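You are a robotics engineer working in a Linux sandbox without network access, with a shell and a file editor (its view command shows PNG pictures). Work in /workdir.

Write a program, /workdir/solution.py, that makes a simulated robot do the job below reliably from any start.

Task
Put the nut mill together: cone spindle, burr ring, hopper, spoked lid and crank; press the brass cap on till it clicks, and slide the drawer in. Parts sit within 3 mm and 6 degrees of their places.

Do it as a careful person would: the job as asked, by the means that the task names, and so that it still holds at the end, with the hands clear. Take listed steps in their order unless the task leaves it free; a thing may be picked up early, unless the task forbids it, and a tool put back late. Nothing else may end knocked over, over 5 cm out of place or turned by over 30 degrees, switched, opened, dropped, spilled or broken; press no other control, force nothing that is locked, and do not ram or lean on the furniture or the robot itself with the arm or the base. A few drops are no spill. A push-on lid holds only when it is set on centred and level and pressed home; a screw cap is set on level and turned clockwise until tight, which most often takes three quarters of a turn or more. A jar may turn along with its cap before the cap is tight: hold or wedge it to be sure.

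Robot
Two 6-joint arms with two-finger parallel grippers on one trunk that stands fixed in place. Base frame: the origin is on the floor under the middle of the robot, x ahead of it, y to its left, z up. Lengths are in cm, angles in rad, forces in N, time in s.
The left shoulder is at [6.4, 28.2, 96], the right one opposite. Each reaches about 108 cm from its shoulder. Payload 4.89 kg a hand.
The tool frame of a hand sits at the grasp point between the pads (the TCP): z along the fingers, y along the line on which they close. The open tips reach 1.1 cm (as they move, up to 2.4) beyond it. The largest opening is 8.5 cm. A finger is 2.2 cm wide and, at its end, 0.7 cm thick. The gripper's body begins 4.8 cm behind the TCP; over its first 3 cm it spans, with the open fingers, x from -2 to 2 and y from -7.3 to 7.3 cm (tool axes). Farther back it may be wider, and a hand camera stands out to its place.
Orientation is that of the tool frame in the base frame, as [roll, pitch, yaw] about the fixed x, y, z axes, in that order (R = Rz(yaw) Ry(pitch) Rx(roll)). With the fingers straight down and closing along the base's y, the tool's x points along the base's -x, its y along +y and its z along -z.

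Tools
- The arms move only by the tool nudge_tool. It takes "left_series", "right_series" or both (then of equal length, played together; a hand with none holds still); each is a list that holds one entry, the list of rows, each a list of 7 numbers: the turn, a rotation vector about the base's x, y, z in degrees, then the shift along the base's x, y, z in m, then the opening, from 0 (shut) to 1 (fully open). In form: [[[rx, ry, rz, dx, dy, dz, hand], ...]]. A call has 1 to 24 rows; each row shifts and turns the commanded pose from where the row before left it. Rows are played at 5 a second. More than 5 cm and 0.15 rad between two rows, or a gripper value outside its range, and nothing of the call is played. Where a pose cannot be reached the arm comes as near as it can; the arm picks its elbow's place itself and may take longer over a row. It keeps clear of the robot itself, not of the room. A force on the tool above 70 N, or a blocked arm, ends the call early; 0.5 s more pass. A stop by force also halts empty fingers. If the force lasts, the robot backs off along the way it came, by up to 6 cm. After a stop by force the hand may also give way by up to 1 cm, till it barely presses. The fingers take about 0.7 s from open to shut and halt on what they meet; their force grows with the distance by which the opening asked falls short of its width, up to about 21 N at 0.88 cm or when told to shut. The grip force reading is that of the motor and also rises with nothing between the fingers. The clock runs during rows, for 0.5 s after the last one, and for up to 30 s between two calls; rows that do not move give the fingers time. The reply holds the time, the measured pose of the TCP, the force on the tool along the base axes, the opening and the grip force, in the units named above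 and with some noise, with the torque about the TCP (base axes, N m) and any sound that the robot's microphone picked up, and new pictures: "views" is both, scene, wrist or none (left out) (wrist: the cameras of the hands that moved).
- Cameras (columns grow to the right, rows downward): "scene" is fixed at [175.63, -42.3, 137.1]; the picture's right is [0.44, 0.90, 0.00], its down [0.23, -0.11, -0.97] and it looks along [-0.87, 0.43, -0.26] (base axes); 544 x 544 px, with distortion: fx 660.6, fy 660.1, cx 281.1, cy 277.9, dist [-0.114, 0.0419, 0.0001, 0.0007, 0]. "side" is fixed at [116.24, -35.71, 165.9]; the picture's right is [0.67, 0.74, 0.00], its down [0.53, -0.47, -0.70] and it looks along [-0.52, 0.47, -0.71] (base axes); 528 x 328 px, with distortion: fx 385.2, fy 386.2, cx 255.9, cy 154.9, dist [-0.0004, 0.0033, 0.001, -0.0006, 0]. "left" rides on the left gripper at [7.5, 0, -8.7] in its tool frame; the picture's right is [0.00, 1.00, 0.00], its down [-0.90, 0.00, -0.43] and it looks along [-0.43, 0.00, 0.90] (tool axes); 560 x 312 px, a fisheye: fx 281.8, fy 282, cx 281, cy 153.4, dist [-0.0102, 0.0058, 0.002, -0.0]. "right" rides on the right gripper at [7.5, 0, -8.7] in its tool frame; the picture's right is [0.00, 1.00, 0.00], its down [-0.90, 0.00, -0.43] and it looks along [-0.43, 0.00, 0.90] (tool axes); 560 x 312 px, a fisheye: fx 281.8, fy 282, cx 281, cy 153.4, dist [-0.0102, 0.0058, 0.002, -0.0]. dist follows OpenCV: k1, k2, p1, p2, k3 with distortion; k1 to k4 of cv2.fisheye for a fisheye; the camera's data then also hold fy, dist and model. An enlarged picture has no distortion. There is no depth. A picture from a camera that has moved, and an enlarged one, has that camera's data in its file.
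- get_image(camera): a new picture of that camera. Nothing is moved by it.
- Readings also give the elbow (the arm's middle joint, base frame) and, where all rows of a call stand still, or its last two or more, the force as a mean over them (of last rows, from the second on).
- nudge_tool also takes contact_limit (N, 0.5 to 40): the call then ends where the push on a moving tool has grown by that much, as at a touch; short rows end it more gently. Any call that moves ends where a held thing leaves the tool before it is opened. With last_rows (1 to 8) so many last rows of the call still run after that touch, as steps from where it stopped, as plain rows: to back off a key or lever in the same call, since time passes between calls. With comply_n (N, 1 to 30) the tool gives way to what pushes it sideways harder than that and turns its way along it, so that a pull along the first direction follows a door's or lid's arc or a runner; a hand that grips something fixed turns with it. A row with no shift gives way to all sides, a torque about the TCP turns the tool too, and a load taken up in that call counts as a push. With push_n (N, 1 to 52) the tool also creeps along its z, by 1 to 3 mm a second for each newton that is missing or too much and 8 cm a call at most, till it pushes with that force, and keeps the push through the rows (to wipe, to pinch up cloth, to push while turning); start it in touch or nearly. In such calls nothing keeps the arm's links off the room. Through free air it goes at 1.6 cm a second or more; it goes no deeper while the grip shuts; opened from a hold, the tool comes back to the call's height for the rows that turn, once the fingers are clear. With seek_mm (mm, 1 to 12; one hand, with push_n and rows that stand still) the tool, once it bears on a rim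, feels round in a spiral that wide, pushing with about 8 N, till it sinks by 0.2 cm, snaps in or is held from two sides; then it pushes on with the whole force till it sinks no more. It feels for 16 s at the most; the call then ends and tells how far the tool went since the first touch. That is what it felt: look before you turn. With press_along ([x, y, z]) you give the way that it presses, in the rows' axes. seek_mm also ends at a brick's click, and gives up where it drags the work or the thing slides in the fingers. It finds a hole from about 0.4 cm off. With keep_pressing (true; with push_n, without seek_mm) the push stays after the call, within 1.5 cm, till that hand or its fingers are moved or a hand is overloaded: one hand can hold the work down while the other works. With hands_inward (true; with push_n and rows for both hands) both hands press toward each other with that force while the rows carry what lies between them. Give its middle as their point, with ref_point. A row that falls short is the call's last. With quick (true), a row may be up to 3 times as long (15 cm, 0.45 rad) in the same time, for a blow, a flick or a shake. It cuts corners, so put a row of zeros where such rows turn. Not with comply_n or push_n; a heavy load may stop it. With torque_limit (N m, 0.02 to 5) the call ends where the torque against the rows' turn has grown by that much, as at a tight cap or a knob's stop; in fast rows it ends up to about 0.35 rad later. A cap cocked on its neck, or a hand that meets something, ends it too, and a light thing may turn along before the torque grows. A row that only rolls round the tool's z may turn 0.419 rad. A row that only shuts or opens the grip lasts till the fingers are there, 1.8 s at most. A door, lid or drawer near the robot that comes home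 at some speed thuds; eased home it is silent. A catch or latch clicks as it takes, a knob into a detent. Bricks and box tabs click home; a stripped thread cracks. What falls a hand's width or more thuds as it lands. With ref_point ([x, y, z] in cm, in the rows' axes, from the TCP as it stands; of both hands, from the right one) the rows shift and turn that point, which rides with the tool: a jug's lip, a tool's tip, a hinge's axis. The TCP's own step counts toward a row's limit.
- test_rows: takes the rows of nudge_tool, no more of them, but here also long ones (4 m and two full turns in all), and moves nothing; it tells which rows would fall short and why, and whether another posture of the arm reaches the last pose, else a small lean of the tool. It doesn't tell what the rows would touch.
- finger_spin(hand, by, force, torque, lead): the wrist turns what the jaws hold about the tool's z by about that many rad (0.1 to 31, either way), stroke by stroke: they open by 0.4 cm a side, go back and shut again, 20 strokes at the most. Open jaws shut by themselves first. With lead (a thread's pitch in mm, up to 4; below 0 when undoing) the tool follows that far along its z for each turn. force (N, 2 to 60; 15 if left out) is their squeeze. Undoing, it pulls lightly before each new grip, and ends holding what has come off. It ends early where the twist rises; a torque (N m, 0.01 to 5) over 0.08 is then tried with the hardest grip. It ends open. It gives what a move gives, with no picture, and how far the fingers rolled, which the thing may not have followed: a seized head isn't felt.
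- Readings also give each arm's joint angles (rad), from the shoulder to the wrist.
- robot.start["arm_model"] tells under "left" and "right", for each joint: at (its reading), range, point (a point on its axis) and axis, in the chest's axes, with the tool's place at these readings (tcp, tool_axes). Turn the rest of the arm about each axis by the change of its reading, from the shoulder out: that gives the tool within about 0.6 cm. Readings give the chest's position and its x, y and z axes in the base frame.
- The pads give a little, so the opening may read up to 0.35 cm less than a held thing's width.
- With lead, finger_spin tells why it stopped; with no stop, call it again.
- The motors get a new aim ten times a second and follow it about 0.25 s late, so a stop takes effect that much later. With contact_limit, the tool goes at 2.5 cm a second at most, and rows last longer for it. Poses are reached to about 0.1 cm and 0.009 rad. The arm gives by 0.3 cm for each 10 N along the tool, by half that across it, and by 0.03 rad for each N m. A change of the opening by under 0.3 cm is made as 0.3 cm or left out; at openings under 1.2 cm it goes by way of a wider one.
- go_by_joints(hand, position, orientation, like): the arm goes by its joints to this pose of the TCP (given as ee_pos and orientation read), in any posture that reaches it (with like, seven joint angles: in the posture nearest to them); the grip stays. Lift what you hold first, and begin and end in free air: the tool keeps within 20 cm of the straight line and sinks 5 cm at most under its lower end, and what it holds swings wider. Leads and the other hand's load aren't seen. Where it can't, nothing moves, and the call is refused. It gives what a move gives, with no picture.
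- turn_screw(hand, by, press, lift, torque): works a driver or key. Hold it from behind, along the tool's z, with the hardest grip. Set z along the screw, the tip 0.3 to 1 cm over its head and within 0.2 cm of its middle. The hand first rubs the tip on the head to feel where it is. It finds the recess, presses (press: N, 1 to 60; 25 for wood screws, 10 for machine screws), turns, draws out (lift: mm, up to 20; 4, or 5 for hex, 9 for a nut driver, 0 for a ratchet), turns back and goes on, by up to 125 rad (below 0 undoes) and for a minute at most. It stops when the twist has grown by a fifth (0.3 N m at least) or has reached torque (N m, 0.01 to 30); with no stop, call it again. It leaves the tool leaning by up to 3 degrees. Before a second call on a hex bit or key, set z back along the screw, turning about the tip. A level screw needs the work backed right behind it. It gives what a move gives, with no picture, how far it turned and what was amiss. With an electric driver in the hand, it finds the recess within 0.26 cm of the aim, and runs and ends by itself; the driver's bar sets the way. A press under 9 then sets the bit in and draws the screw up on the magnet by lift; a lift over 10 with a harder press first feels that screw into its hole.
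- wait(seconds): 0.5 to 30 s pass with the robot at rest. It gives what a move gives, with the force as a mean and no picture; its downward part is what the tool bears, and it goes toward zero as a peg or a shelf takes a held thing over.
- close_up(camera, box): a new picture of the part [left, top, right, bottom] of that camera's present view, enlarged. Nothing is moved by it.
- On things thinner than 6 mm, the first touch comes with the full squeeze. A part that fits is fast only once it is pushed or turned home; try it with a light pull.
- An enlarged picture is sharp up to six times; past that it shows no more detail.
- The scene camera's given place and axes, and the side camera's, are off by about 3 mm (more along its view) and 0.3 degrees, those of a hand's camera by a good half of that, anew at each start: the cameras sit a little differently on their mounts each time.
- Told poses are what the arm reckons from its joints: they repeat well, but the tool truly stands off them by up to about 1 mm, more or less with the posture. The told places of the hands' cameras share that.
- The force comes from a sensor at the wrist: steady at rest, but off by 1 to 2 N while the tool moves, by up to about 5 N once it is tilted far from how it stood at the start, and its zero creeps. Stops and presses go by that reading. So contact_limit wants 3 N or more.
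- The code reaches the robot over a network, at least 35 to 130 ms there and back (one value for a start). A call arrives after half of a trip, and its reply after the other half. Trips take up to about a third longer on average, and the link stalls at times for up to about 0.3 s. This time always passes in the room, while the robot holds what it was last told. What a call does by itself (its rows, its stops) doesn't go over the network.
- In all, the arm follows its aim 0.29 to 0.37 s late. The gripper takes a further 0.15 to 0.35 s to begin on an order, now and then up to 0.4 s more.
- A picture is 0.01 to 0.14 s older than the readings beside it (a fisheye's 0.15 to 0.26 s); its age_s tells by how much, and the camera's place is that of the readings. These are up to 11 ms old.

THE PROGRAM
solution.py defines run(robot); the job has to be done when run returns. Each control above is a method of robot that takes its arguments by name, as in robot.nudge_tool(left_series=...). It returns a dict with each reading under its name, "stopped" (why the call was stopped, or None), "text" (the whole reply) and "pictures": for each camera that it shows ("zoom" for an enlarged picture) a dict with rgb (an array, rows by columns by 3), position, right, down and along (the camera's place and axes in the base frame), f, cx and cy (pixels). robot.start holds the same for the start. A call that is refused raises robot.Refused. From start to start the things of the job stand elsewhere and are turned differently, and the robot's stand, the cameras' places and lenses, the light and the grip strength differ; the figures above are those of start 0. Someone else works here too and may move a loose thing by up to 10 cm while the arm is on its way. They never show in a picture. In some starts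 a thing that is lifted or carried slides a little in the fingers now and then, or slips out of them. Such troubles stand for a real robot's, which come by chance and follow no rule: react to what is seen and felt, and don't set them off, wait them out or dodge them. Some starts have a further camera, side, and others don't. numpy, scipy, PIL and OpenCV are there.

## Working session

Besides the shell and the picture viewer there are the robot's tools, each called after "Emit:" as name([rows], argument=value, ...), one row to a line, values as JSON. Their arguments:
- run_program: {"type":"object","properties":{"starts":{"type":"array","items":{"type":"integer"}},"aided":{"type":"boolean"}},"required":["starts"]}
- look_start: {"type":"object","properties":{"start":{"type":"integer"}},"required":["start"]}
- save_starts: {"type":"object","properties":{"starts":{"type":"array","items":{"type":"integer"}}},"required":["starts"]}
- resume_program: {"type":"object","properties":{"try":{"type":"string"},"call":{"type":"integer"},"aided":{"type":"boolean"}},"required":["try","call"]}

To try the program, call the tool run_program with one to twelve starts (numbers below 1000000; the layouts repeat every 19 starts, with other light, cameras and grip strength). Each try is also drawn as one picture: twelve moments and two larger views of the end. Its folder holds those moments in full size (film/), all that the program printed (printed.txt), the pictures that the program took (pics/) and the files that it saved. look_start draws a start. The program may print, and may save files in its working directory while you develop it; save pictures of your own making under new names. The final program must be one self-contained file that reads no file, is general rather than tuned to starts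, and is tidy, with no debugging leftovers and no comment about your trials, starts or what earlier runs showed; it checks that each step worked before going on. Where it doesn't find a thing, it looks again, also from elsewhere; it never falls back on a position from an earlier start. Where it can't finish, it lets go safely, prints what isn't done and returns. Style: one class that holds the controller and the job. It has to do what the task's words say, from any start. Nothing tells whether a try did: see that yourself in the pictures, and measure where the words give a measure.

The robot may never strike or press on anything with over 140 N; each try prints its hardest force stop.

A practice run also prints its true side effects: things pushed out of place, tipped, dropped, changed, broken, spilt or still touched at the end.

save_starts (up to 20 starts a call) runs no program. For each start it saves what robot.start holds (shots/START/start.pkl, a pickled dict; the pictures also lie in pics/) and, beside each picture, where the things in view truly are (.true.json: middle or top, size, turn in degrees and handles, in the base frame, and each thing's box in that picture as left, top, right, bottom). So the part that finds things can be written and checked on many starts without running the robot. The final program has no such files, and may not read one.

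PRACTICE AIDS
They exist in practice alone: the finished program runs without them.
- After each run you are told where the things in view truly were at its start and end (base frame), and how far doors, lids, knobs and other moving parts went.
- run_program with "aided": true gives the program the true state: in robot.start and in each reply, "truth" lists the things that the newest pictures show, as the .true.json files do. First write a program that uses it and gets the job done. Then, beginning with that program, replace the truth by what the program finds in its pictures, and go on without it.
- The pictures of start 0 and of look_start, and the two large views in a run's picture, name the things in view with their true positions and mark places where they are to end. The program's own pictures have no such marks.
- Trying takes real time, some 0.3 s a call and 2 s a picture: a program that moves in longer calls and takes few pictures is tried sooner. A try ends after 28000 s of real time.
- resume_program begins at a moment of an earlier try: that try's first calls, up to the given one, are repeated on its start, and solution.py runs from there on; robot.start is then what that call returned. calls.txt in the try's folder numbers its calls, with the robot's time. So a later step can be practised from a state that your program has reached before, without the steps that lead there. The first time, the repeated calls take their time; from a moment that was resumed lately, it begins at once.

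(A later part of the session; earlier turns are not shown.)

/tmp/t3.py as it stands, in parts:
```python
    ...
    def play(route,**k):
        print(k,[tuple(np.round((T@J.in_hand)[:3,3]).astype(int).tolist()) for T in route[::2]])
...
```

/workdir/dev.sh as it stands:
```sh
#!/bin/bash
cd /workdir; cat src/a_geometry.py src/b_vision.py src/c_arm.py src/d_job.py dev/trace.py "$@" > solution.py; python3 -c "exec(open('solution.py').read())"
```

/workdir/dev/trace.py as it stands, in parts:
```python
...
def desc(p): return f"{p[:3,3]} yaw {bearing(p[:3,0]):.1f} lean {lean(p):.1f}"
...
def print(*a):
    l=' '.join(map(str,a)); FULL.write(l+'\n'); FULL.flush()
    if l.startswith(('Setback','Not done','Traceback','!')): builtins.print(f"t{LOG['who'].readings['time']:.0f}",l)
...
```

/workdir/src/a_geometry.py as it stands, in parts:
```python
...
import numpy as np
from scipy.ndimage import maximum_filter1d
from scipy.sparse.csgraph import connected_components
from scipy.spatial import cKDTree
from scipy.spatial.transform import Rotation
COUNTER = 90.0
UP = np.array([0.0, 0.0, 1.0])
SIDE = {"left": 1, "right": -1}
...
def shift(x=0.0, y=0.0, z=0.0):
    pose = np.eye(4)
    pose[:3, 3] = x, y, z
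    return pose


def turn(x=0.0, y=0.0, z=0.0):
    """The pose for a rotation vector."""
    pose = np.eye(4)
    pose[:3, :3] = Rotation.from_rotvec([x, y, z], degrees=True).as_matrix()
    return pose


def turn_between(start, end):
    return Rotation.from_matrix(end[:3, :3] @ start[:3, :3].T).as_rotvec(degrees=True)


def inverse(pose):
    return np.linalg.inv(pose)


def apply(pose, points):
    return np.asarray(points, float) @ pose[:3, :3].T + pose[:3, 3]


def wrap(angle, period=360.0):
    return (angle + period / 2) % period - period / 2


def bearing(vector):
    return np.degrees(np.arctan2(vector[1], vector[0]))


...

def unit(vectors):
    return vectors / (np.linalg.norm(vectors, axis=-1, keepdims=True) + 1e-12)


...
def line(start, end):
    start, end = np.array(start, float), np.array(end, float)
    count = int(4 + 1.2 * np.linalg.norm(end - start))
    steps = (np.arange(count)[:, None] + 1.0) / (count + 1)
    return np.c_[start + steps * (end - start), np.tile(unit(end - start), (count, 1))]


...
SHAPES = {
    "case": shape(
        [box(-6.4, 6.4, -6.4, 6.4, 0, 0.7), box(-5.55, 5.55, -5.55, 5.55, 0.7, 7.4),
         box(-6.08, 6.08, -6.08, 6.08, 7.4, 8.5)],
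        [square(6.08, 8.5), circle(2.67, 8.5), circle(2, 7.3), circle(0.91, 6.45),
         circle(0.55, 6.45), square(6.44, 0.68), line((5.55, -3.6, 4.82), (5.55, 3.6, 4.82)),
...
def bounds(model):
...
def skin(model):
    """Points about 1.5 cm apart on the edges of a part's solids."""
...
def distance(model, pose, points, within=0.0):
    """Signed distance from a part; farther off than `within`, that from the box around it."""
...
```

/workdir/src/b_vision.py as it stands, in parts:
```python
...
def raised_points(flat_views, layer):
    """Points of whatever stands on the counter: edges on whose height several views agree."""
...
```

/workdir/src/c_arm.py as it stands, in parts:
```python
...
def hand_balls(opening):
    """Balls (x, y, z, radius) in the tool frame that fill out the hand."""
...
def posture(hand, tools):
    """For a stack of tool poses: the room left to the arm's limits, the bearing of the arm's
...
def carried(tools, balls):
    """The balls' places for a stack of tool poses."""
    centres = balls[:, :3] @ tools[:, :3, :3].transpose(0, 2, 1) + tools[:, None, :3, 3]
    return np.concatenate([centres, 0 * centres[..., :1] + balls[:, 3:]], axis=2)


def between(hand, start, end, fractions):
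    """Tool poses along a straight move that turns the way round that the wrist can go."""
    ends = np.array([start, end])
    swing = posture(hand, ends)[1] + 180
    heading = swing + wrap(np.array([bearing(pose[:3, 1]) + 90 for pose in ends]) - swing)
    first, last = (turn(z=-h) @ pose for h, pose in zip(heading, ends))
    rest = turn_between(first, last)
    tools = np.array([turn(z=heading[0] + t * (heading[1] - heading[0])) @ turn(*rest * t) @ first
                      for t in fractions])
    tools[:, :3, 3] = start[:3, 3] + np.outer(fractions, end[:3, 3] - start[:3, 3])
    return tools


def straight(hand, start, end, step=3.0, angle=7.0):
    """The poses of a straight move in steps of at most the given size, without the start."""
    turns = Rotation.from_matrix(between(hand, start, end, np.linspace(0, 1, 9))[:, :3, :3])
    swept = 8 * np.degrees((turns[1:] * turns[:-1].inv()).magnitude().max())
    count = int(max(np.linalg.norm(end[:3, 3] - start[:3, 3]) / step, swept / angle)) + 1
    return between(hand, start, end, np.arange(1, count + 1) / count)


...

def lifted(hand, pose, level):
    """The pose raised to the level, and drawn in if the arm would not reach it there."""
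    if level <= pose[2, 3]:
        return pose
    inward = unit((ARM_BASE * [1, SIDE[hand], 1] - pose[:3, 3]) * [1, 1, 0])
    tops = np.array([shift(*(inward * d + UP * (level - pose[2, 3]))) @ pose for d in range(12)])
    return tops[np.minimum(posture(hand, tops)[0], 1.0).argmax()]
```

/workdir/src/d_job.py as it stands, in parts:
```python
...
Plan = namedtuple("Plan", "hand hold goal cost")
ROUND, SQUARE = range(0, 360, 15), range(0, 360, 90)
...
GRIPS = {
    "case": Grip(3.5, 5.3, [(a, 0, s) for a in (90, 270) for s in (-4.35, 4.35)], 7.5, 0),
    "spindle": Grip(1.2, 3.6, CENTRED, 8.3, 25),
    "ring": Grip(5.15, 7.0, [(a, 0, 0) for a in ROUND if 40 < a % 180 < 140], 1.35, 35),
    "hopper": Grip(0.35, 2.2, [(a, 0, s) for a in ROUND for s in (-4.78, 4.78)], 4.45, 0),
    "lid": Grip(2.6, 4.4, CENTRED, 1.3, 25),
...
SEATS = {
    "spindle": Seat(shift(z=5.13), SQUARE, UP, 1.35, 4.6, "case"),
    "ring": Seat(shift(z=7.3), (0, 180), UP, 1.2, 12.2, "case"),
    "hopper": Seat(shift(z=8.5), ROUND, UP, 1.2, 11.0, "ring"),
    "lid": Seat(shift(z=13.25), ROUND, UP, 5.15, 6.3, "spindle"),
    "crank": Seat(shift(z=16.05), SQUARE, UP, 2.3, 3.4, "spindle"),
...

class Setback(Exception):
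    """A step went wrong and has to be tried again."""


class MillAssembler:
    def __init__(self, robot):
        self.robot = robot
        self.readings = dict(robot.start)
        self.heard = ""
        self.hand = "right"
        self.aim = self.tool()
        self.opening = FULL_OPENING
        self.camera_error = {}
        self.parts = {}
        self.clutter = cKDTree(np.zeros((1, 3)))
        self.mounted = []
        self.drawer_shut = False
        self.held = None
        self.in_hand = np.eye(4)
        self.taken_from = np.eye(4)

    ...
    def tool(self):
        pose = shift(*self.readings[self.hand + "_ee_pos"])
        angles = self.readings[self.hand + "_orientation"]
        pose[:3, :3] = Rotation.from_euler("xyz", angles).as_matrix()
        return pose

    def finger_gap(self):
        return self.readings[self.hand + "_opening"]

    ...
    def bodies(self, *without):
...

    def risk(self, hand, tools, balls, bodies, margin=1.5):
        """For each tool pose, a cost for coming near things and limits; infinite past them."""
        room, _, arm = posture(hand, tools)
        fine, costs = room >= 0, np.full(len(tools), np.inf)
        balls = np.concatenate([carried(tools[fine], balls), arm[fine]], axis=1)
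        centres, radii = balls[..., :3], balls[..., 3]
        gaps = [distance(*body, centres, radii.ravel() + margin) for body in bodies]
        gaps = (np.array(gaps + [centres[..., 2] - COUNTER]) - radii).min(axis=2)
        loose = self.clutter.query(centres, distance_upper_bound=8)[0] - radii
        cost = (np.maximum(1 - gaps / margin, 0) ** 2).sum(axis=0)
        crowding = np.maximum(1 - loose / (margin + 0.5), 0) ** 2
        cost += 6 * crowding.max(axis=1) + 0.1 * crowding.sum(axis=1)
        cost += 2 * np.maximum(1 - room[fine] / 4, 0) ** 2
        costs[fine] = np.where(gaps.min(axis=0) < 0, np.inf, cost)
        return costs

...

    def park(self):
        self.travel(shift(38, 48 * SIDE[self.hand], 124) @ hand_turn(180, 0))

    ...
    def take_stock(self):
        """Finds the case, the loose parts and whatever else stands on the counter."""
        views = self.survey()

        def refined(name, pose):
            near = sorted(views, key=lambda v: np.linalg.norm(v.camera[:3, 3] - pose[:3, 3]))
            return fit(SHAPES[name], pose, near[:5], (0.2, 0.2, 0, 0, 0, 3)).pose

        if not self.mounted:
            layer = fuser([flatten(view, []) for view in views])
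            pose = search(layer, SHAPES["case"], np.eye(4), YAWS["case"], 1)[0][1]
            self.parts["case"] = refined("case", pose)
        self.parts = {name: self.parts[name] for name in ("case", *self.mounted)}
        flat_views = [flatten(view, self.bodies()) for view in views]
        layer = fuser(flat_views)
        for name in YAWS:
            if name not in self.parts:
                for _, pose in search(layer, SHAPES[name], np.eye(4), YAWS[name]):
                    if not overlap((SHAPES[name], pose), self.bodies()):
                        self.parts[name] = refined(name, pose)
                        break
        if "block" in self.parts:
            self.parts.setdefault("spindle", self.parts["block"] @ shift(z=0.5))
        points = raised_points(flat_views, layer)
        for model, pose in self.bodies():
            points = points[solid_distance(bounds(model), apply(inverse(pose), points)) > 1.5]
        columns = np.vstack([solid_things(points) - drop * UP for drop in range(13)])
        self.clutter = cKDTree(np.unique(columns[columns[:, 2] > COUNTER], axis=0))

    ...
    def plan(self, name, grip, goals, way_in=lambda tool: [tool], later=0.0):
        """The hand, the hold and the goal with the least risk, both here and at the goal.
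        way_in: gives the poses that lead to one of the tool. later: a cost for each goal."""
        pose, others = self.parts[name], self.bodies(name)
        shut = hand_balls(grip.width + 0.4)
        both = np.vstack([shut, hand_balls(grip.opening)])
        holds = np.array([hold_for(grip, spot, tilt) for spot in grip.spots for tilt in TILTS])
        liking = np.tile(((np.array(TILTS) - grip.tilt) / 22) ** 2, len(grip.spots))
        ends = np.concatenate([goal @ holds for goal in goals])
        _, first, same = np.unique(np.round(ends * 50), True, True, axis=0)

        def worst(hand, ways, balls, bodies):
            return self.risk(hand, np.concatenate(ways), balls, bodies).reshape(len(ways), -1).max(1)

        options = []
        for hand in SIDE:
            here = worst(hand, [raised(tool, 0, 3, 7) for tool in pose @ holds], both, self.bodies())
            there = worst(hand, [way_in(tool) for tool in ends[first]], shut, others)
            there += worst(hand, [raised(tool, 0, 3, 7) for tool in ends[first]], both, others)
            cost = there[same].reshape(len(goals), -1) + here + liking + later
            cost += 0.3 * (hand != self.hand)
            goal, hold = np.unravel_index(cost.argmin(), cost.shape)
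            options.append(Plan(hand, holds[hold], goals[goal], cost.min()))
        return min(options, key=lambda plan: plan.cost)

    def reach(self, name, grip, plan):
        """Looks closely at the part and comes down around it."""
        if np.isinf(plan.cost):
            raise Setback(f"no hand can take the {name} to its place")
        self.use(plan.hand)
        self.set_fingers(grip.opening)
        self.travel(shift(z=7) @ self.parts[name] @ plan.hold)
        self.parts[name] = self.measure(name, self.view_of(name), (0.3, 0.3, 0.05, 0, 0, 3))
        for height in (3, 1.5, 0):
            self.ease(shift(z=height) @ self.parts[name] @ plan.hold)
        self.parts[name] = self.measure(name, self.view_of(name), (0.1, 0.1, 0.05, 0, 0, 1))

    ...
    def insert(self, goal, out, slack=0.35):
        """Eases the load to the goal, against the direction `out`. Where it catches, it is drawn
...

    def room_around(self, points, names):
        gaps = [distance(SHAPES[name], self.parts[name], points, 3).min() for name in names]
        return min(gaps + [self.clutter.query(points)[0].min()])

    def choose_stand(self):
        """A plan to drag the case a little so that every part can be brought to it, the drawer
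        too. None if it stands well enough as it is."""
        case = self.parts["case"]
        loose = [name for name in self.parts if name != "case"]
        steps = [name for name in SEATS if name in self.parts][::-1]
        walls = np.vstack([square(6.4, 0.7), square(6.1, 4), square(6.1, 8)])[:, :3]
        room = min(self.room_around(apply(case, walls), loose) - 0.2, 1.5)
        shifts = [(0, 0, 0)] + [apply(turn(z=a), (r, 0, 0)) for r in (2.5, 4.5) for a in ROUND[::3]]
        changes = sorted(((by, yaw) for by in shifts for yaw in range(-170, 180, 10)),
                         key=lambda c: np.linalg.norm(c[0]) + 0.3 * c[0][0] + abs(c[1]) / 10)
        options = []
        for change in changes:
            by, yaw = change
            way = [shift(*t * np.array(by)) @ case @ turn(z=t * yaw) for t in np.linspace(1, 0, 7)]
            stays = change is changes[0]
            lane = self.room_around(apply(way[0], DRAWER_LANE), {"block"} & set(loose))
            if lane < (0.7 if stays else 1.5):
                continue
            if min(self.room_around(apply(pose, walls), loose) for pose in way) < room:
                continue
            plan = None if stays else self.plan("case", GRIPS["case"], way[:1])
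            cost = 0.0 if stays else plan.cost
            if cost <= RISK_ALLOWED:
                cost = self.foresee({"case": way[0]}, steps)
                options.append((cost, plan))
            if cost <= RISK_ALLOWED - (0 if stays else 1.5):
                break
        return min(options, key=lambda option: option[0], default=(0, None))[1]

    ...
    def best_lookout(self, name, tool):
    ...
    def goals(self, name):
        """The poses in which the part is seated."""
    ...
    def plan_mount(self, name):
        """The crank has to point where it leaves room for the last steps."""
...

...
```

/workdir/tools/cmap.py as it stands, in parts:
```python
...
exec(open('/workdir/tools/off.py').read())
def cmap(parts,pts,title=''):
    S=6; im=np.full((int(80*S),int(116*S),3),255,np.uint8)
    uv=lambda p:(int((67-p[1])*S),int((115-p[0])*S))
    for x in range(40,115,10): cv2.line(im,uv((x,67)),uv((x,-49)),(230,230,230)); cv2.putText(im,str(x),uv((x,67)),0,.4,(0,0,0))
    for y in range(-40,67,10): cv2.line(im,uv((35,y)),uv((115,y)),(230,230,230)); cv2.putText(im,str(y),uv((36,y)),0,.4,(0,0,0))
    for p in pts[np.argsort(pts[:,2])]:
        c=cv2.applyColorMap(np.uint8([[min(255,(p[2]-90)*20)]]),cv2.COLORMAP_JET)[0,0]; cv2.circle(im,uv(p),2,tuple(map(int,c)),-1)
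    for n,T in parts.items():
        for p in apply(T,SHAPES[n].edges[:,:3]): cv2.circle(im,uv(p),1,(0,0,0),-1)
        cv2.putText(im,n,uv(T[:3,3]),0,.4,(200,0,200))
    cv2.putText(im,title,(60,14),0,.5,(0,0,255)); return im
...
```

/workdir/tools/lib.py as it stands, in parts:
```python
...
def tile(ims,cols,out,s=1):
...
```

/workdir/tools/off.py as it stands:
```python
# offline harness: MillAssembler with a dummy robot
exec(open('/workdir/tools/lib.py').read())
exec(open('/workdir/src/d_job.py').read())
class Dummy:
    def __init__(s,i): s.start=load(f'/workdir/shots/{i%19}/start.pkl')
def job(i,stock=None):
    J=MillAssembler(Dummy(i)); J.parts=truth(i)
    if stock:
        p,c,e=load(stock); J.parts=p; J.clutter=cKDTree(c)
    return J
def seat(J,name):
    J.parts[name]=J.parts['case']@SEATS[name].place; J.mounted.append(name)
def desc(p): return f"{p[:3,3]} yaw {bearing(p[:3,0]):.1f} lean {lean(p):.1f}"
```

```bash
cd /workdir && cp -r src src_c4 && python3 - <<'EOF'
import re
def sub(path, old, new):
    s=open(path).read(); assert s.count(old)==1,(path,s.count(old),old[:60]); open(path,'w').write(s.replace(old,new))
def cut(path, start, end, new):
    s=open(path).read(); i=s.index(start); j=s.index(end,i) if end else len(s); open(path,'w').write(s[:i]+new+s[j:])
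A,B,C,D=['src/%s.py'%n for n in ('a_geometry','b_vision','c_arm','d_job')]
sub(A,"from scipy.sparse.csgraph import connected_components\n","from scipy.sparse.csgraph import connected_components, dijkstra\n")
sub(A,"def unit(vectors):","""def compass(radius, step):
    \"\"\"Level offsets of that length, one every `step` degrees.\"\"\"
    angles = np.radians(np.arange(0, 360, step))
    return radius * np.c_[np.cos(angles), np.sin(angles), 0 * angles]


def unit(vectors):""")
cut(C,"    rest = turn_between(first, last)\n","def straight(","""    t = np.array(fractions)[:, None]
    swings = Rotation.from_rotvec((heading[0] + t * (heading[1] - heading[0])) * UP, degrees=True)
    tilts = Rotation.from_rotvec(t * turn_between(first, last), degrees=True)
    tools = np.tile(start, (len(t), 1, 1))
    tools[:, :3, :3] = (swings * tilts).as_matrix() @ first[:3, :3]
    tools[:, :3, 3] += t * (end - start)[:3, 3]
    return tools


""")
cut(C,"\n\ndef lifted(",None,"""

def cheapest_way(guesses, true_cost):
    \"\"\"The legs of a cheap way from stop 0 to stop 1. A leg's true cost is only worked out once
    its guessed cost makes it look worth taking.\"\"\"
    costs, known = guesses.copy(), np.zeros(guesses.shape, bool)
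    while True:
        before, stops = dijkstra(costs, indices=0, return_predecessors=True)[1], [1]
        while stops[0] > 0:
            stops.insert(0, before[stops[0]])
        legs = list(zip(stops, stops[1:]))
        if all(known[leg] for leg in legs):
            return legs
        for leg in legs:
            if not known[leg]:
                costs[leg], known[leg] = true_cost(*leg), True
        costs[~known] *= 1.015

""")
cut(D,"    def risk(self","    def park(","""    def clearance(self, hand, tools, balls, bodies, margin):
        \"\"\"For each tool pose: the room to the arm's limits, the gap to each of the bodies and
        lastly to the counter, and each ball's gap to the clutter.\"\"\"
        room, _, arm = posture(hand, tools)
        balls = np.concatenate([carried(tools, balls), arm], axis=1)
        centres, radii = balls[..., :3], balls[..., 3]
        gaps = [distance(*body, centres, radii.ravel() + margin) for body in bodies]
        gaps = (np.array(gaps + [centres[..., 2] - COUNTER]) - radii).min(axis=2)
        return room, gaps, self.clutter.query(centres, distance_upper_bound=8)[0] - radii

    def risk(self, hand, tools, balls, bodies, margin=1.5):
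        \"\"\"For each tool pose, a cost for coming near things and limits; infinite past them.\"\"\"
        fine, costs = posture(hand, tools)[0] >= 0, np.full(len(tools), np.inf)
        room, gaps, loose = self.clearance(hand, tools[fine], balls, bodies, margin)
        cost = (np.maximum(1 - gaps / margin, 0) ** 2).sum(axis=0)
        crowding = np.maximum(1 - loose / (margin + 0.5), 0) ** 2
        cost += 6 * crowding.max(axis=1) + 0.1 * crowding.sum(axis=1)
        cost += 2 * np.maximum(1 - room / 4, 0) ** 2
        costs[fine] = np.where(gaps.min(axis=0) < 0, np.inf, cost)
        return costs

    def room_around(self, points, names):
        gaps = [distance(SHAPES[name], self.parts[name], points, 3) for name in names]
        return np.min(gaps + [self.clutter.query(points)[0]], axis=0)

    def hazard(self, name, points):
        \"\"\"How bad a place it is for the part to come down under each of the points: on other
        things, behind the case, or outside the area that the parts show to be counter.\"\"\"
        ground = points * [1, 1, 0] + (COUNTER + 0.5) * UP
        inside = np.array([cv2.pointPolygonTest(self.work_area, p[:2], True) for p in ground])
        room = self.room_around(ground, set(self.parts) - {name}) - radius_of(name)
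        behind = ground[:, 0] - self.parts["case"][0, 3]
        return (np.maximum(1 - inside / 6, 0) ** 2 + 2 * np.clip(1 - room / 4, 0, 1)
                + np.maximum(behind / 8, 0) ** 2)

    def strain(self, tools):
        \"\"\"The cost of passing through each tool pose, and its gap to the nearest thing.\"\"\"
        balls, fall = hand_balls(self.finger_gap()), 0.0
        if self.held:
            load = np.pad(apply(self.in_hand, skin(SHAPES[self.held])), ((0, 0), (0, 1)))
            balls, load = np.vstack([balls, load]), carried(tools, load)[..., :3]
            height = np.maximum(load[..., 2].min(axis=1) - COUNTER, 0)
            fall = height / 5 * (1 + self.hazard(self.held, load.mean(axis=1)))
        room, gaps, loose = self.clearance(self.hand, tools, balls, self.bodies(self.held), 2.5)
        gap = np.min([*gaps[:-1], 2 * gaps[-1], loose.min(axis=1) - 0.5], axis=0)
        limits = 3 * np.maximum(1 - room / 3, 0) ** 2 + 500 * (room < 0)
        return 1 + fall + limits + 8 * np.maximum(2.5 - gap, 0) ** 3, gap

    def route(self, goal):
        \"\"\"A short way to the goal that is clear of everything, and low if there is a load.\"\"\"
        hand, start = self.hand, self.aim
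        direct = straight(hand, start, goal)
        if self.strain(direct)[0].max() < 2:
            return direct
        ends = np.array([start[:3, 3], goal[:3, 3]])
        middle = ends.mean(axis=0)
        mill = self.parts["case"][:3, 3] if "case" in self.parts else middle
        places = np.vstack([ends, ends - [5, 0, 0], middle, middle + compass(10, 60),
                            mill + compass(11, 45), mill + compass(15, 40), [58, 28 * SIDE[hand], 0]])
        levels = [ends[:, 2].max(), *(ends[:, 2].min() + np.array([0, 3, 7, 12, 19, 27]))]
        turns = between(hand, start, goal, (0, 0.5, 1))
        stops = np.array([start, goal] + [shift(*([x, y, z] - tool[:3, 3])) @ tool for tool in turns
                                          for x, y, _ in places for z in levels])
        shares = np.r_[0, 1, np.repeat((0, 0.5, 1), len(places) * len(levels))]
        rates = self.strain(stops)[0]
        keep = rates < 30
        keep[:2] = True
        stops, shares, rates = stops[keep], shares[keep], rates[keep]
        steps = np.maximum(np.linalg.norm(stops[:, None, :3, 3] - stops[:, :3, 3], axis=2) / 3,
                           np.abs(shares[:, None] - shares) * len(straight(hand, start, goal, 999)))
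        legs = cheapest_way((steps + 1) * (rates[:, None] + rates) / 2,
                            lambda i, j: self.strain(straight(hand, stops[i], stops[j]))[0].sum() + 1)
        return np.concatenate([straight(hand, stops[i], stops[j]) for i, j in legs])

    def travel(self, goal):
        \"\"\"Follows a route to the goal; slowly and by feel where it comes near something.\"\"\"
        route = self.route(goal)
        near = self.strain(route)[1] < 1.2
        near[1:] |= near[:-1].copy()
        for part in np.split(np.arange(len(route)), np.flatnonzero(np.diff(near)) + 1):
            tools, caution = [*route[part], route[part[-1]]], {}
            if near[part[0]]:
                legs = zip([self.aim, *tools], tools)
                tools = np.concatenate([straight(self.hand, *leg, 0.5, 3) for leg in legs])
                caution = {"contact_limit": 8.0}
            if self.play(tools, **caution):
                raise Setback("the arm was stopped on its way")

""")
cut(D,"    def room_around(self, points, names):\n        gaps = [distance(SHAPES[name], self.parts[name], points, 3).min()","    def choose_stand(","")
sub(D,"room = min(self.room_around(apply(case, walls), loose) - 0.2, 1.5)","room = min(self.room_around(apply(case, walls), loose).min() - 0.2, 1.5)")
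sub(D,"""{"block"} & set(loose))\n""","""{"block"} & set(loose)).min()\n""")
sub(D,"self.room_around(apply(pose, walls), loose) for pose","self.room_around(apply(pose, walls), loose).min() for pose")
sub(D,"[apply(turn(z=a), (r, 0, 0)) for r in (2.5, 4.5) for a in ROUND[::3]]","[*compass(2.5, 45), *compass(4.5, 45)]")
sub(D,"class Setback(Exception):","""def radius_of(name):
    low, high = bounds(SHAPES[name])
    return (high - low)[:2].max() / 2


class Setback(Exception):""")
sub(D,"        self.mounted = []\n","        self.work_area = None\n        self.mounted = []\n")
sub(D,"        points = raised_points(flat_views, layer)\n","""        if self.work_area is None:
            points = [apply(pose, skin(model))[:, :2] for model, pose in self.bodies()]
            self.work_area = cv2.convexHull(np.float32(np.vstack(points)))
        points = raised_points(flat_views, layer)
""")
s=open(A).read().replace("from scipy.ndimage import maximum_filter1d\n",""); open(A,'w').write(s)
EOF
cat >> tools/off.py <<'EOF'
def area(J): J.work_area=cv2.convexHull(np.float32(np.vstack([apply(p,skin(m))[:,:2] for m,p in J.bodies()])))
EOF
cat > /tmp/t1.py <<'EOF'
exec(open('/workdir/tools/cmap.py').read().split("if __name__")[0])
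ims=[]
for i in (0,1,6,8):
    J=job(i,f'/workdir/runs/016_start{i}/stock1.pkl'); area(J)
    for _ in range(1):
        p=J.choose_stand()
        if p: J.parts['case']=p.goal
    im=cmap(J.parts,J.clutter.data,str(i)); uv=lambda p:(int((67-p[1])*6),int((115-p[0])*6))
    cv2.polylines(im,[np.array([uv(q) for q in J.work_area[:,0]])],True,(200,200,200))
    for name in SEATS:
        plan=J.plan_mount(name); J.hand=plan.hand; J.readings[J.hand+'_opening']=GRIPS[name].width
        J.held=name; J.in_hand=inverse(plan.hold); J.aim=shift(z=3)@J.parts[name]@plan.hold
        goal=J.best_lookout(name,plan.goal@plan.hold)
        t=time.process_time(); r=J.route(goal); t=time.process_time()-t; c,g=J.strain(r)
        pts=np.array([apply(T@J.in_hand,skin(SHAPES[name])).mean(0) for T in r]); h=np.array([apply(T@J.in_hand,skin(SHAPES[name]))[:,2].min()-90 for T in r])
        print(i,name,plan.hand,f'cost {plan.cost:.1f} rows {len(r)} t {t:.1f} sum {c.sum():.0f} mingap {g.min():.1f} end {g[-1]:.1f} h',h.round().astype(int))
        for a,b,z in zip(pts,pts[1:],h[1:]): cv2.line(im,uv(a),uv(b),(0,int(max(0,200-z*10)),int(min(255,z*14))),2)
        J.held=None; J.parts[name]=plan.goal; J.mounted.append(name)
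    ims.append(im)
cv2.imwrite('/tmp/o.png',np.vstack([np.hstack(ims[i:i+2]) for i in range(0,len(ims),2)]))
EOF
python3 /tmp/t1.py
```

```text
0 spindle left cost 1.1 rows 44 t 0.5 sum 163 mingap 1.2 end 1.2 h [ 3  3  3  3  3  3  3  3  3  3  3  3  3  3  3  3  3  3  3  3  3  3  3  3  3  3  3  3  3  3  3  3  3  3  3  3  3  6  8 10 10 10 10 10]
0 ring left cost 2.0 rows 13 t 1.1 sum 113 mingap 1.4 end 3.5 h [ 5  6  7  7  8  8  9  9 10 12 15 17 20]
0 hopper left cost 3.0 rows 38 t 0.7 sum 151 mingap 2.7 end 5.0 h [ 3  3  3  3  3  3  3  3  3  3  3  3  3  3  3  3  3  3  3  3  3  3  3  3  3  3  3  3  3  3  3  3  6  9 11 14 17 20]
0 lid left cost 1.2 rows 16 t 1.0 sum 135 mingap 1.2 end 1.5 h [ 3  3  3  3  3  3  5  8 10 12 14 16 18 20 20 20]
0 crank left cost 2.5 rows 59 t 2.8 sum 260 mingap 1.2 end 1.2 h [ 3  3  3  3  3  3  3  3  3  3  3  3  3  3  3  3  3  3  3  3  3  3  3  3  3  3  3  3  3  3  3  3  3  3  3  3  3  3  3  3  3  3  3  3  3  3  3  3  3  3  5  8 10 13 15 16
 17 18 19]
0 cap left cost 3.9 rows 19 t 1.7 sum 165 mingap 1.0 end 1.3 h [ 4  5  6  4  3  4  5  6  7  8  9 10 12 13 15 16 17 18 20]
0 drawer left cost 3.9 rows 15 t 0.9 sum 33 mingap 2.6 end 2.6 h [3 3 3 3 3 3 3 3 3 3 3 3 3 3 4]
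1 spindle left cost 1.1 rows 36 t 0.7 sum 141 mingap 1.2 end 1.2 h [ 3  3  3  3  3  3  3  3  3  3  3  3  3  3  3  3  3  3  3  3  3  3  3  3  3  3  3  3  5  7  8 10 10 10 10 10]
1 ring left cost 2.0 rows 44 t 0.9 sum 147 mingap 1.9 end 3.2 h [ 3  3  3  3  3  4  4  4  4  4  4  4  4  4  4  4  4  5  5  5  5  5  5  5  5  5  5  5  5  6  6  6  6  6  6  4  3  5  8 10 12 15 17 19]
1 hopper left cost 3.0 rows 11 t 1.0 sum 111 mingap 1.2 end 1.2 h [ 5  8 10 12 13 15 17 19 20 22 19]
1 lid left cost 1.2 rows 54 t 1.6 sum 230 mingap 1.2 end 1.5 h [ 3  3  3  3  3  3  3  3  3  3  3  3  3  3  3  3  3  3  3  3  3  3  3  3  3  3  3  3  3  3  3  3  3  3  3  3  3  3  3  3  5  7  9 11 13 15 16 17 18 19 20 21 22 20]
1 crank left cost 2.5 rows 10 t 0.5 sum 105 mingap 1.2 end 1.2 h [ 5  7  9 11 13 15 17 19 19 19]
1 cap left cost 2.7 rows 23 t 0.5 sum 118 mingap 1.4 end 1.4 h [ 3  3  3  3  3  3  3  3  3  4  6  7  8 10 11 12 14 15 16 17 18 19 20]
1 drawer left cost 3.9 rows 33 t 4.5 sum 375 mingap -0.1 end 2.6 h [ 3  3  3  3  3  3  3  3  3  3  3  3  3  4  6  6  7  7  8  8  9  9 10  8  6  4  3  3  3  4  4  4  4]
6 spindle left cost 1.1 rows 52 t 0.7 sum 169 mingap 1.2 end 1.2 h [ 3  3  3  3  3  3  3  3  3  3  3  3  3  3  3  3  3  3  3  3  3  3  3  3  3  3  3  3  3  3  3  3  3  3  3  3  3  3  3  3  3  3  3  3  3  3  6  8 10 10 10 10]
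6 ring left cost 2.0 rows 6 t 0.5 sum 48 mingap 2.3 end 4.5 h [ 6  8 11 14 17 19]
6 hopper right cost 3.3 rows 9 t 0.9 sum 67 mingap 3.0 end 5.4 h [ 3  5  7  9 11 13 15 17 19]
6 lid right cost 1.2 rows 13 t 1.4 sum 120 mingap 1.3 end 1.3 h [ 5  6  8 10 11 13 14 16 17 19 20 22 20]
6 crank left cost 3.7 rows 29 t 1.0 sum 171 mingap 1.2 end 1.2 h [ 3  3  3  3  3  3  3  3  3  4  6  6  6  6  6  6  6  6  6  6  6  8 10 13 15 17 19 19 19]
6 cap left cost 4.5 rows 54 t 4.6 sum 607 mingap -0.3 end 2.2 h [ 3  3  3  3  3  3  3  3  3  3  3  3  3  3  3  3  3  3  3  3  3  3  3  3  3  3  3  3  3  3  3  3  3  3  3  3  3  3  3  3  3  3  3  3  3  3  5  8 10 12 14 16 18 20]
6 drawer left cost 3.8 rows 26 t 1.1 sum 48 mingap 2.6 end 2.6 h [3 3 3 3 3 3 3 3 3 3 3 3 3 3 3 3 3 3 4 4 4 4 4 4 4 4]
8 spindle right cost 1.0 rows 12 t 1.4 sum 91 mingap 1.2 end 1.2 h [ 3  3  3  3  6  8 10 10 10 10 10 10]
8 ring right cost 2.0 rows 53 t 1.0 sum 186 mingap 1.7 end 3.3 h [ 3  3  3  3  3  3  3  3  3  3  3  3  3  3  3  3  3  3  3  3  3  3  3  3  3  3  3  3  3  3  3  3  3  3  3  3  3  3  3  3  3  3  3  3  3  3  5  8 10 12 15 17 19]
8 hopper right cost 3.0 rows 16 t 1.2 sum 140 mingap 1.2 end 1.2 h [ 3  4  4  5  5  6  8 10 11 13 15 17 18 20 22 19]
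8 lid right cost 1.2 rows 39 t 1.2 sum 172 mingap 1.3 end 1.3 h [ 3  3  3  3  3  3  3  3  3  3  3  3  3  3  3  3  3  3  3  3  3  3  3  3  3  3  5  8 10 13 15 16 17 18 19 20 21 22 20]
8 crank right cost 3.1 rows 58 t 2.6 sum 381 mingap 0.8 end 1.2 h [ 4  6  6  6  6  6  6  6  6  6  6  6  6  6  6  6  6  6  6  6  6  6  6  6  6  6  5  5  5  5  5  5  4  4  4  4  4  4  3  3  3  3  3  4  4  5  5  6  8 10 12 13 15 17 19 20
 22 19]
8 cap right cost 2.7 rows 23 t 0.8 sum 124 mingap 1.4 end 1.4 h [ 4  4  5  6  6  6  6  6  6  6  6  6  4  3  5  8 10 13 15 16 17 18 20]
8 drawer right cost 4.4 rows 36 t 4.1 sum 519 mingap -0.4 end 2.6 h [3 3 3 3 3 3 3 3 3 3 3 3 3 3 3 3 3 3 3 4 6 6 6 6 6 6 6 4 3 3 3 3 3 3 3 4]
```

View /tmp/o.png

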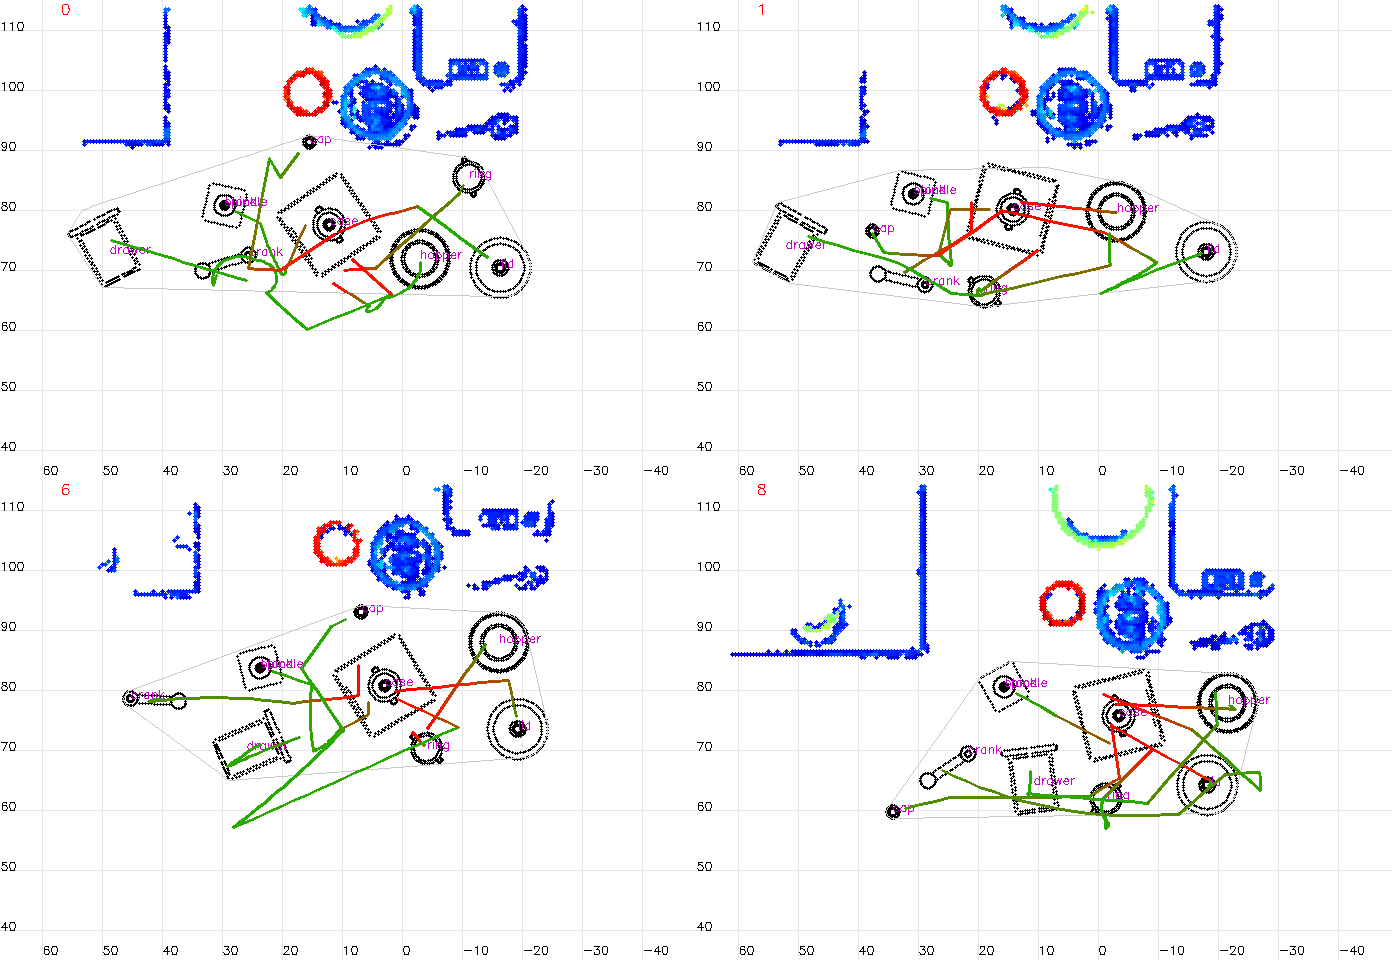

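```bash
cd /workdir && cat > tools/ed.py <<'EOF'
def sub(path, old, new):
    s=open(path).read(); assert s.count(old)==1,(path,s.count(old),old[:60]); open(path,'w').write(s.replace(old,new))
def cut(path, start, end, new):
    s=open(path).read(); assert s.count(start)==1,(path,s.count(start),start); i=s.index(start); j=s.index(end,i) if end else len(s); open(path,'w').write(s[:i]+new+s[j:])
A,B,C,D=['/workdir/src/%s.py'%n for n in ('a_geometry','b_vision','c_arm','d_job')]
EOF
python3 - <<'EOF'
exec(open('/workdir/tools/ed.py').read())
cut(C,"def between(","    first, last =",'''def winding(hand, tools):
    """The hand's heading, counted on through the range that the wrist can turn."""
    middle = posture(hand, tools)[1] + 180
    return middle + wrap(bearing(tools[:, :3, 1].T) + 90 - middle)


def between(hand, start, end, fractions):
    """Tool poses along a straight move that turns the way round that the wrist can go."""
    ends = np.array([start, end])
    heading = winding(hand, ends)
''')
sub(D,"            cost += 0.3 * (hand != self.hand)\n","""            swing = winding(hand, ends).reshape(cost.shape) - winding(hand, pose @ holds)
            way = (ends.reshape(*cost.shape, 4, 4) - pose @ holds) @ [0, 0, -20, 1]
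            cost += np.abs(swing) / 150 + np.linalg.norm(way[..., :2], axis=2) / 40
""")
sub(D,"fall = height / 5 * (1 + self.hazard(self.held, load.mean(axis=1)))","fall = height / 6 + (1 + height / 10) * self.hazard(self.held, load.mean(axis=1))")
sub(D,"return (np.maximum(1 - inside / 6, 0) ** 2 + 2 * np.clip(1 - room / 4, 0, 1)\n","return (2 * np.maximum(1 - inside / 5, 0) ** 2 + 2 * np.clip(1 - room / 4, 0, 1)\n")
sub(D,"keep = rates < 30","keep = rates < 45")
EOF
sed -i "s/end {g\[-1\]:.1f} h',h.round().astype(int))/end {g[-1]:.1f} head {winding(J.hand,r[[0,-1]]).round()} high {(h>7).sum()}')/" /tmp/t1.py; python3 /tmp/t1.py
```

```text
Still running in the background as job /tmp/bash_jobs.1000/55d97928eec5 (pid 3655).
```

View /tmp/o.png

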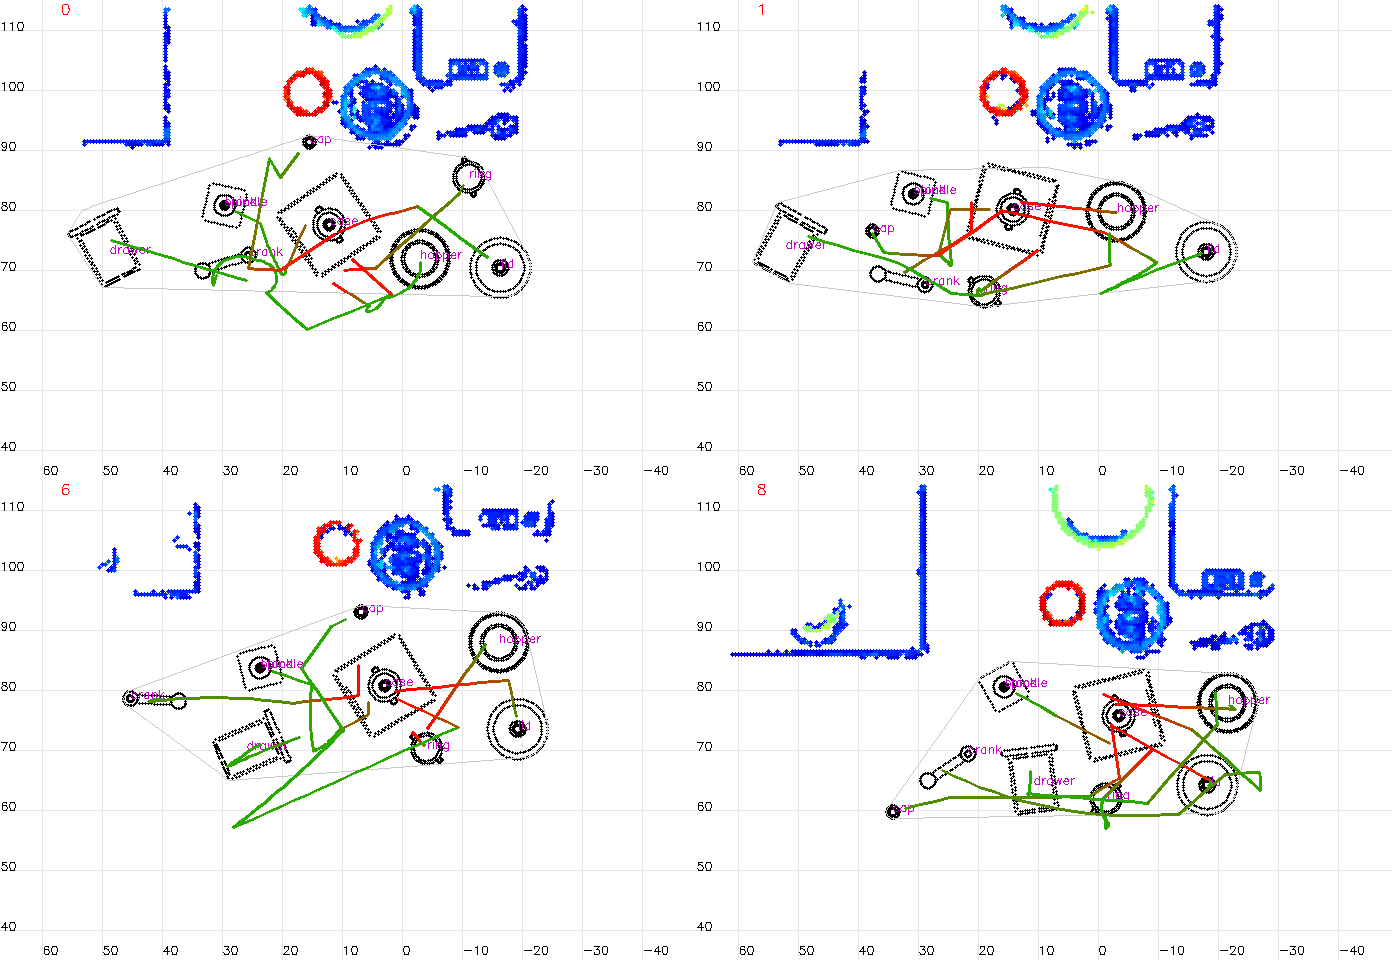

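```bash
cd /workdir && kill -- -$(cat /tmp/bash_jobs.1000/55d97928eec5/pid); python3 - <<'EOF'
exec(open('/workdir/tools/ed.py').read())
cut(D,"            cost = there[same].reshape(len(goals), -1)","    def reach(","""            cost = there[same].reshape(len(goals), -1) + here + liking + later
            swing = winding(hand, ends).reshape(cost.shape) - winding(hand, pose @ holds)
            way = (ends.reshape(*cost.shape, 4, 4) - pose @ holds) @ [0, 0, -20, 1]
            effort = cost + np.abs(swing) / 150 + np.linalg.norm(way[..., :2], axis=2) / 40
            best = np.unravel_index(effort.argmin(), cost.shape)
            options.append((effort[best], Plan(hand, holds[best[1]], goals[best[0]], cost[best])))
        return min(options, key=lambda option: option[0])[1]

""")
EOF
timeout 500 python3 /tmp/t1.py
```

```text
(no output)
```

```bash
cd /workdir && timeout 100 python3 -u -c "
import faulthandler; faulthandler.dump_traceback_later(60,exit=True)
exec(open('/tmp/t1.py').read())" 2>&1 | tail -30
```

```text
Timeout (0:01:00)!
Thread 0x00007fbe2dd33780 (most recent call first):
  File "<string>", line 9 in cmap
  File "<string>", line 8 in <module>
  File "<string>", line 3 in <module>
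```

```bash
cd /workdir && python3 - <<'EOF'
s=open('tools/cmap.py').read()
s=s.replace("c=cv2.applyColorMap(np.uint8([[min(255,(p[2]-90)*20)]]),cv2.COLORMAP_JET)[0,0];","c=JET[int(min(255,(p[2]-90)*20))];").replace("def cmap(","JET=cv2.applyColorMap(np.arange(256,dtype=np.uint8)[None],cv2.COLORMAP_JET)[0]\ndef cmap(")
open('tools/cmap.py','w').write(s)
EOF
sed -i "s/        p=J.choose_stand()/        t=time.process_time(); p=J.choose_stand(); print('stand',time.process_time()-t)/" /tmp/t1.py; ps aux --sort=-%cpu | head -4 | cut -c1-150; timeout 500 python3 -u /tmp/t1.py
```

```text
USER       PID %CPU %MEM    VSZ   RSS TTY      STAT START   TIME COMMAND
root         1  0.3  0.2  62280 11288 ?        S<Ll 13:54   0:38 /process_api --firecracker-init --addr 0.0.0.0:2024 --max-ws-buffer-size 32768 --bloc
root        43  0.3  0.0      0     0 ?        SN   13:54   0:37 [khugepaged]
stand 21.275508082
0 spindle left cost 0.8 rows 13 t 0.8 sum 87 mingap 1.2 end 1.2 head [328. 289.] high 6
0 ring left cost 2.0 rows 11 t 0.7 sum 78 mingap 2.8 end 3.5 head [-0. 19.] high 9
0 hopper left cost 3.0 rows 12 t 1.3 sum 109 mingap 1.2 end 1.2 head [181. 184.] high 10
0 lid left cost 1.2 rows 14 t 1.3 sum 104 mingap 1.4 end 1.4 head [16. 19.] high 12
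0 crank left cost 3.0 rows 15 t 0.7 sum 111 mingap 1.2 end 1.2 head [328. 259.] high 8
0 cap left cost 4.2 rows 15 t 1.6 sum 451 mingap -0.1 end 1.3 head [46. 49.] high 14
0 drawer left cost 3.9 rows 16 t 0.8 sum 39 mingap 2.1 end 2.6 head [214. 304.] high 0
stand 35.295220531000005
1 spindle left cost 0.8 rows 9 t 1.0 sum 72 mingap 1.2 end 1.2 head [316. 316.] high 6
1 ring left cost 2.5 rows 18 t 0.8 sum 88 mingap 2.1 end 3.2 head [191. 301.] high 9
1 hopper left cost 3.0 rows 11 t 1.4 sum 95 mingap 1.2 end 1.2 head [150. 151.] high 10
1 lid left cost 1.2 rows 14 t 1.1 sum 96 mingap 1.4 end 1.4 head [15. 16.] high 12
1 crank left cost 2.5 rows 10 t 0.7 sum 98 mingap 1.2 end 1.2 head [272. 271.] high 9
1 cap left cost 2.7 rows 11 t 0.5 sum 82 mingap 1.4 end 1.4 head [270. 271.] high 9
1 drawer left cost 3.9 rows 27 t 6.8 sum 1079 mingap -0.9 end 2.6 head [326. 256.] high 0
stand 47.586224308
6 spindle left cost 0.8 rows 10 t 0.6 sum 75 mingap 1.2 end 1.2 head [272. 286.] high 6
6 ring right cost 2.0 rows 7 t 0.6 sum 45 mingap 2.4 end 3.3 head [78. 61.] high 5
6 hopper right cost 3.0 rows 9 t 0.9 sum 62 mingap 3.1 end 5.2 head [45. 46.] high 7
6 lid left cost 1.2 rows 13 t 1.9 sum 143 mingap 1.0 end 1.3 head [300. 301.] high 12
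6 crank left cost 3.2 rows 24 t 3.0 sum 411 mingap 0.3 end 1.4 head [72. 16.] high 16
6 cap left cost 4.5 rows 9 t 0.6 sum 71 mingap 2.2 end 2.2 head [285. 271.] high 8
6 drawer left cost 3.8 rows 26 t 1.1 sum 68 mingap 2.4 end 2.6 head [293. 121.] high 0
stand 15.017712499999988
8 spindle left cost 0.8 rows 11 t 0.9 sum 88 mingap 1.2 end 1.2 head [12. -1.] high 7
8 ring right cost 2.0 rows 10 t 0.5 sum 53 mingap 2.4 end 3.3 head [293. 344.] high 5
8 hopper right cost 3.0 rows 7 t 0.8 sum 47 mingap 4.9 end 4.9 head [75. 74.] high 6
8 lid right cost 1.2 rows 14 t 1.7 sum 104 mingap 1.2 end 1.6 head [105. 104.] high 12
8 crank left cost 3.0 rows 12 t 0.8 sum 109 mingap 1.2 end 1.2 head [302. 284.] high 10
8 cap right cost 2.7 rows 18 t 0.8 sum 116 mingap 1.3 end 1.3 head [75. 74.] high 11
8 drawer right cost 4.5 rows 32 t 3.1 sum 484 mingap 0.2 end 2.6 head [367. 284.] high 6
```

```bash
cd /workdir && cat > /tmp/t2.py <<'EOF'
exec(open('/workdir/tools/cmap.py').read().split("if __name__")[0])
import os
def states(i):
    f=f'/tmp/states{i}.pkl'
    if os.path.exists(f): return load(f)
    J=job(i,f'/workdir/runs/016_start{i}/stock1.pkl'); area(J); p=J.choose_stand(); S={}
    if p: J.parts['case']=p.goal
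    for name in SEATS:
        plan=J.plan_mount(name); J.hand=plan.hand; J.readings[J.hand+'_opening']=GRIPS[name].width
        J.held=name; J.in_hand=inverse(plan.hold); J.aim=shift(z=3)@J.parts[name]@plan.hold
        S[name]=(dict(J.parts),J.hand,J.in_hand,J.aim,J.best_lookout(name,plan.goal@plan.hold),J.work_area)
        J.held=None; J.parts[name]=plan.goal; J.mounted.append(name)
    pickle.dump(S,open(f,'wb')); return S
def setup(i,name):
    J=job(i,f'/workdir/runs/016_start{i}/stock1.pkl'); J.parts,J.hand,J.in_hand,J.aim,goal,J.work_area=states(i)[name]; J.held=name; J.readings[J.hand+'_opening']=GRIPS[name].width
    return J,goal
if __name__=='__main__':
  for i,name in ((0,'cap'),(1,'drawer'),(6,'crank'),(8,'drawer')):
    J,goal=setup(i,name); t=time.process_time(); r=J.route(goal); c,g=J.strain(r); print(i,name,'t',time.process_time()-t,'case',desc(J.parts['case']),'crank',desc(J.parts['crank']))
    names=[n for n in J.parts if n!=name]+['counter']
    balls=np.vstack([hand_balls(J.finger_gap()),np.pad(apply(J.in_hand,skin(SHAPES[name])),((0,0),(0,1)))])
    room,gaps,loose=J.clearance(J.hand,r,balls,J.bodies(name),2.5)
    for k in np.argsort(g)[:3]: print('  ',k,len(r),r[k][:3,3],winding(J.hand,r[[k]]),g[k],names[gaps[:,k].argmin()],loose[k].min(),room[k])
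EOF
timeout 550 python3 -u /tmp/t2.py
```

```text
0 cap t 1.2575749089999988 case [77.53 12.14 90.  ] yaw 124.1 lean 0.0 crank [ 77.53  12.14 106.05] yaw 34.1 lean 0.0
   0 15 [90.73 16.59 98.27] [45.83] -0.10465308643387772 crank 1.742205705124543 1.6541697217558635
   1 15 [ 90.3   17.89 100.67] [46.65] 0.16078099170541194 crank 2.809794272577096 1.6018144919419655
   6 15 [ 83.27  22.46 107.87] [49.12] 1.1995506434232146 crank inf 6.061163786896387
1 drawer t 6.094872457000008 case [80.07 14.19 90.  ] yaw -103.8 lean 0.0 crank [ 80.07  14.19 106.05] yaw 76.2 lean 0.0
   15 27 [68.92  9.23 96.36] [293.72] -0.9372167093121618 case inf 12.178466131812215
   14 27 [68.41 12.17 96.24] [293.72] -0.791904169162493 hopper inf 13.03236797428058
   13 27 [67.9  15.12 96.11] [293.72] -0.7896812497123239 hopper inf 13.755948433165031
6 crank t 3.6127216810000107 case [80.72  2.88 90.  ] yaw 121.0 lean 0.0 crank [78.56 45.25 90.  ] yaw -93.0 lean 0.0
   13 24 [ 73.08   6.51 102.03] [33.21] 0.2692310419999444 case inf 15.196478798893352
   14 24 [ 73.04   3.66 102.34] [28.9] 0.5769233467975141 case inf 14.22213809921358
   12 24 [ 73.11   9.36 101.72] [37.52] 0.6697157922103018 lid inf 16.09136590316571
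8 drawer t 4.689213226000021 case [75.71 -3.46 90.  ] yaw -76.4 lean 0.0 crank [ 75.71  -3.46 106.05] yaw 103.6 lean 0.0
   26 32 [ 70.38 -16.33 101.4 ] [297.52] 0.166666888339833 case inf 15.034200977353066
   24 32 [ 66.   -12.46 100.06] [311.45] 0.5400968558186391 case inf 16.610310954172487
   18 32 [61.96 -2.94 95.73] [313.44] 0.7447345379577534 case inf 18.12707950628078
```

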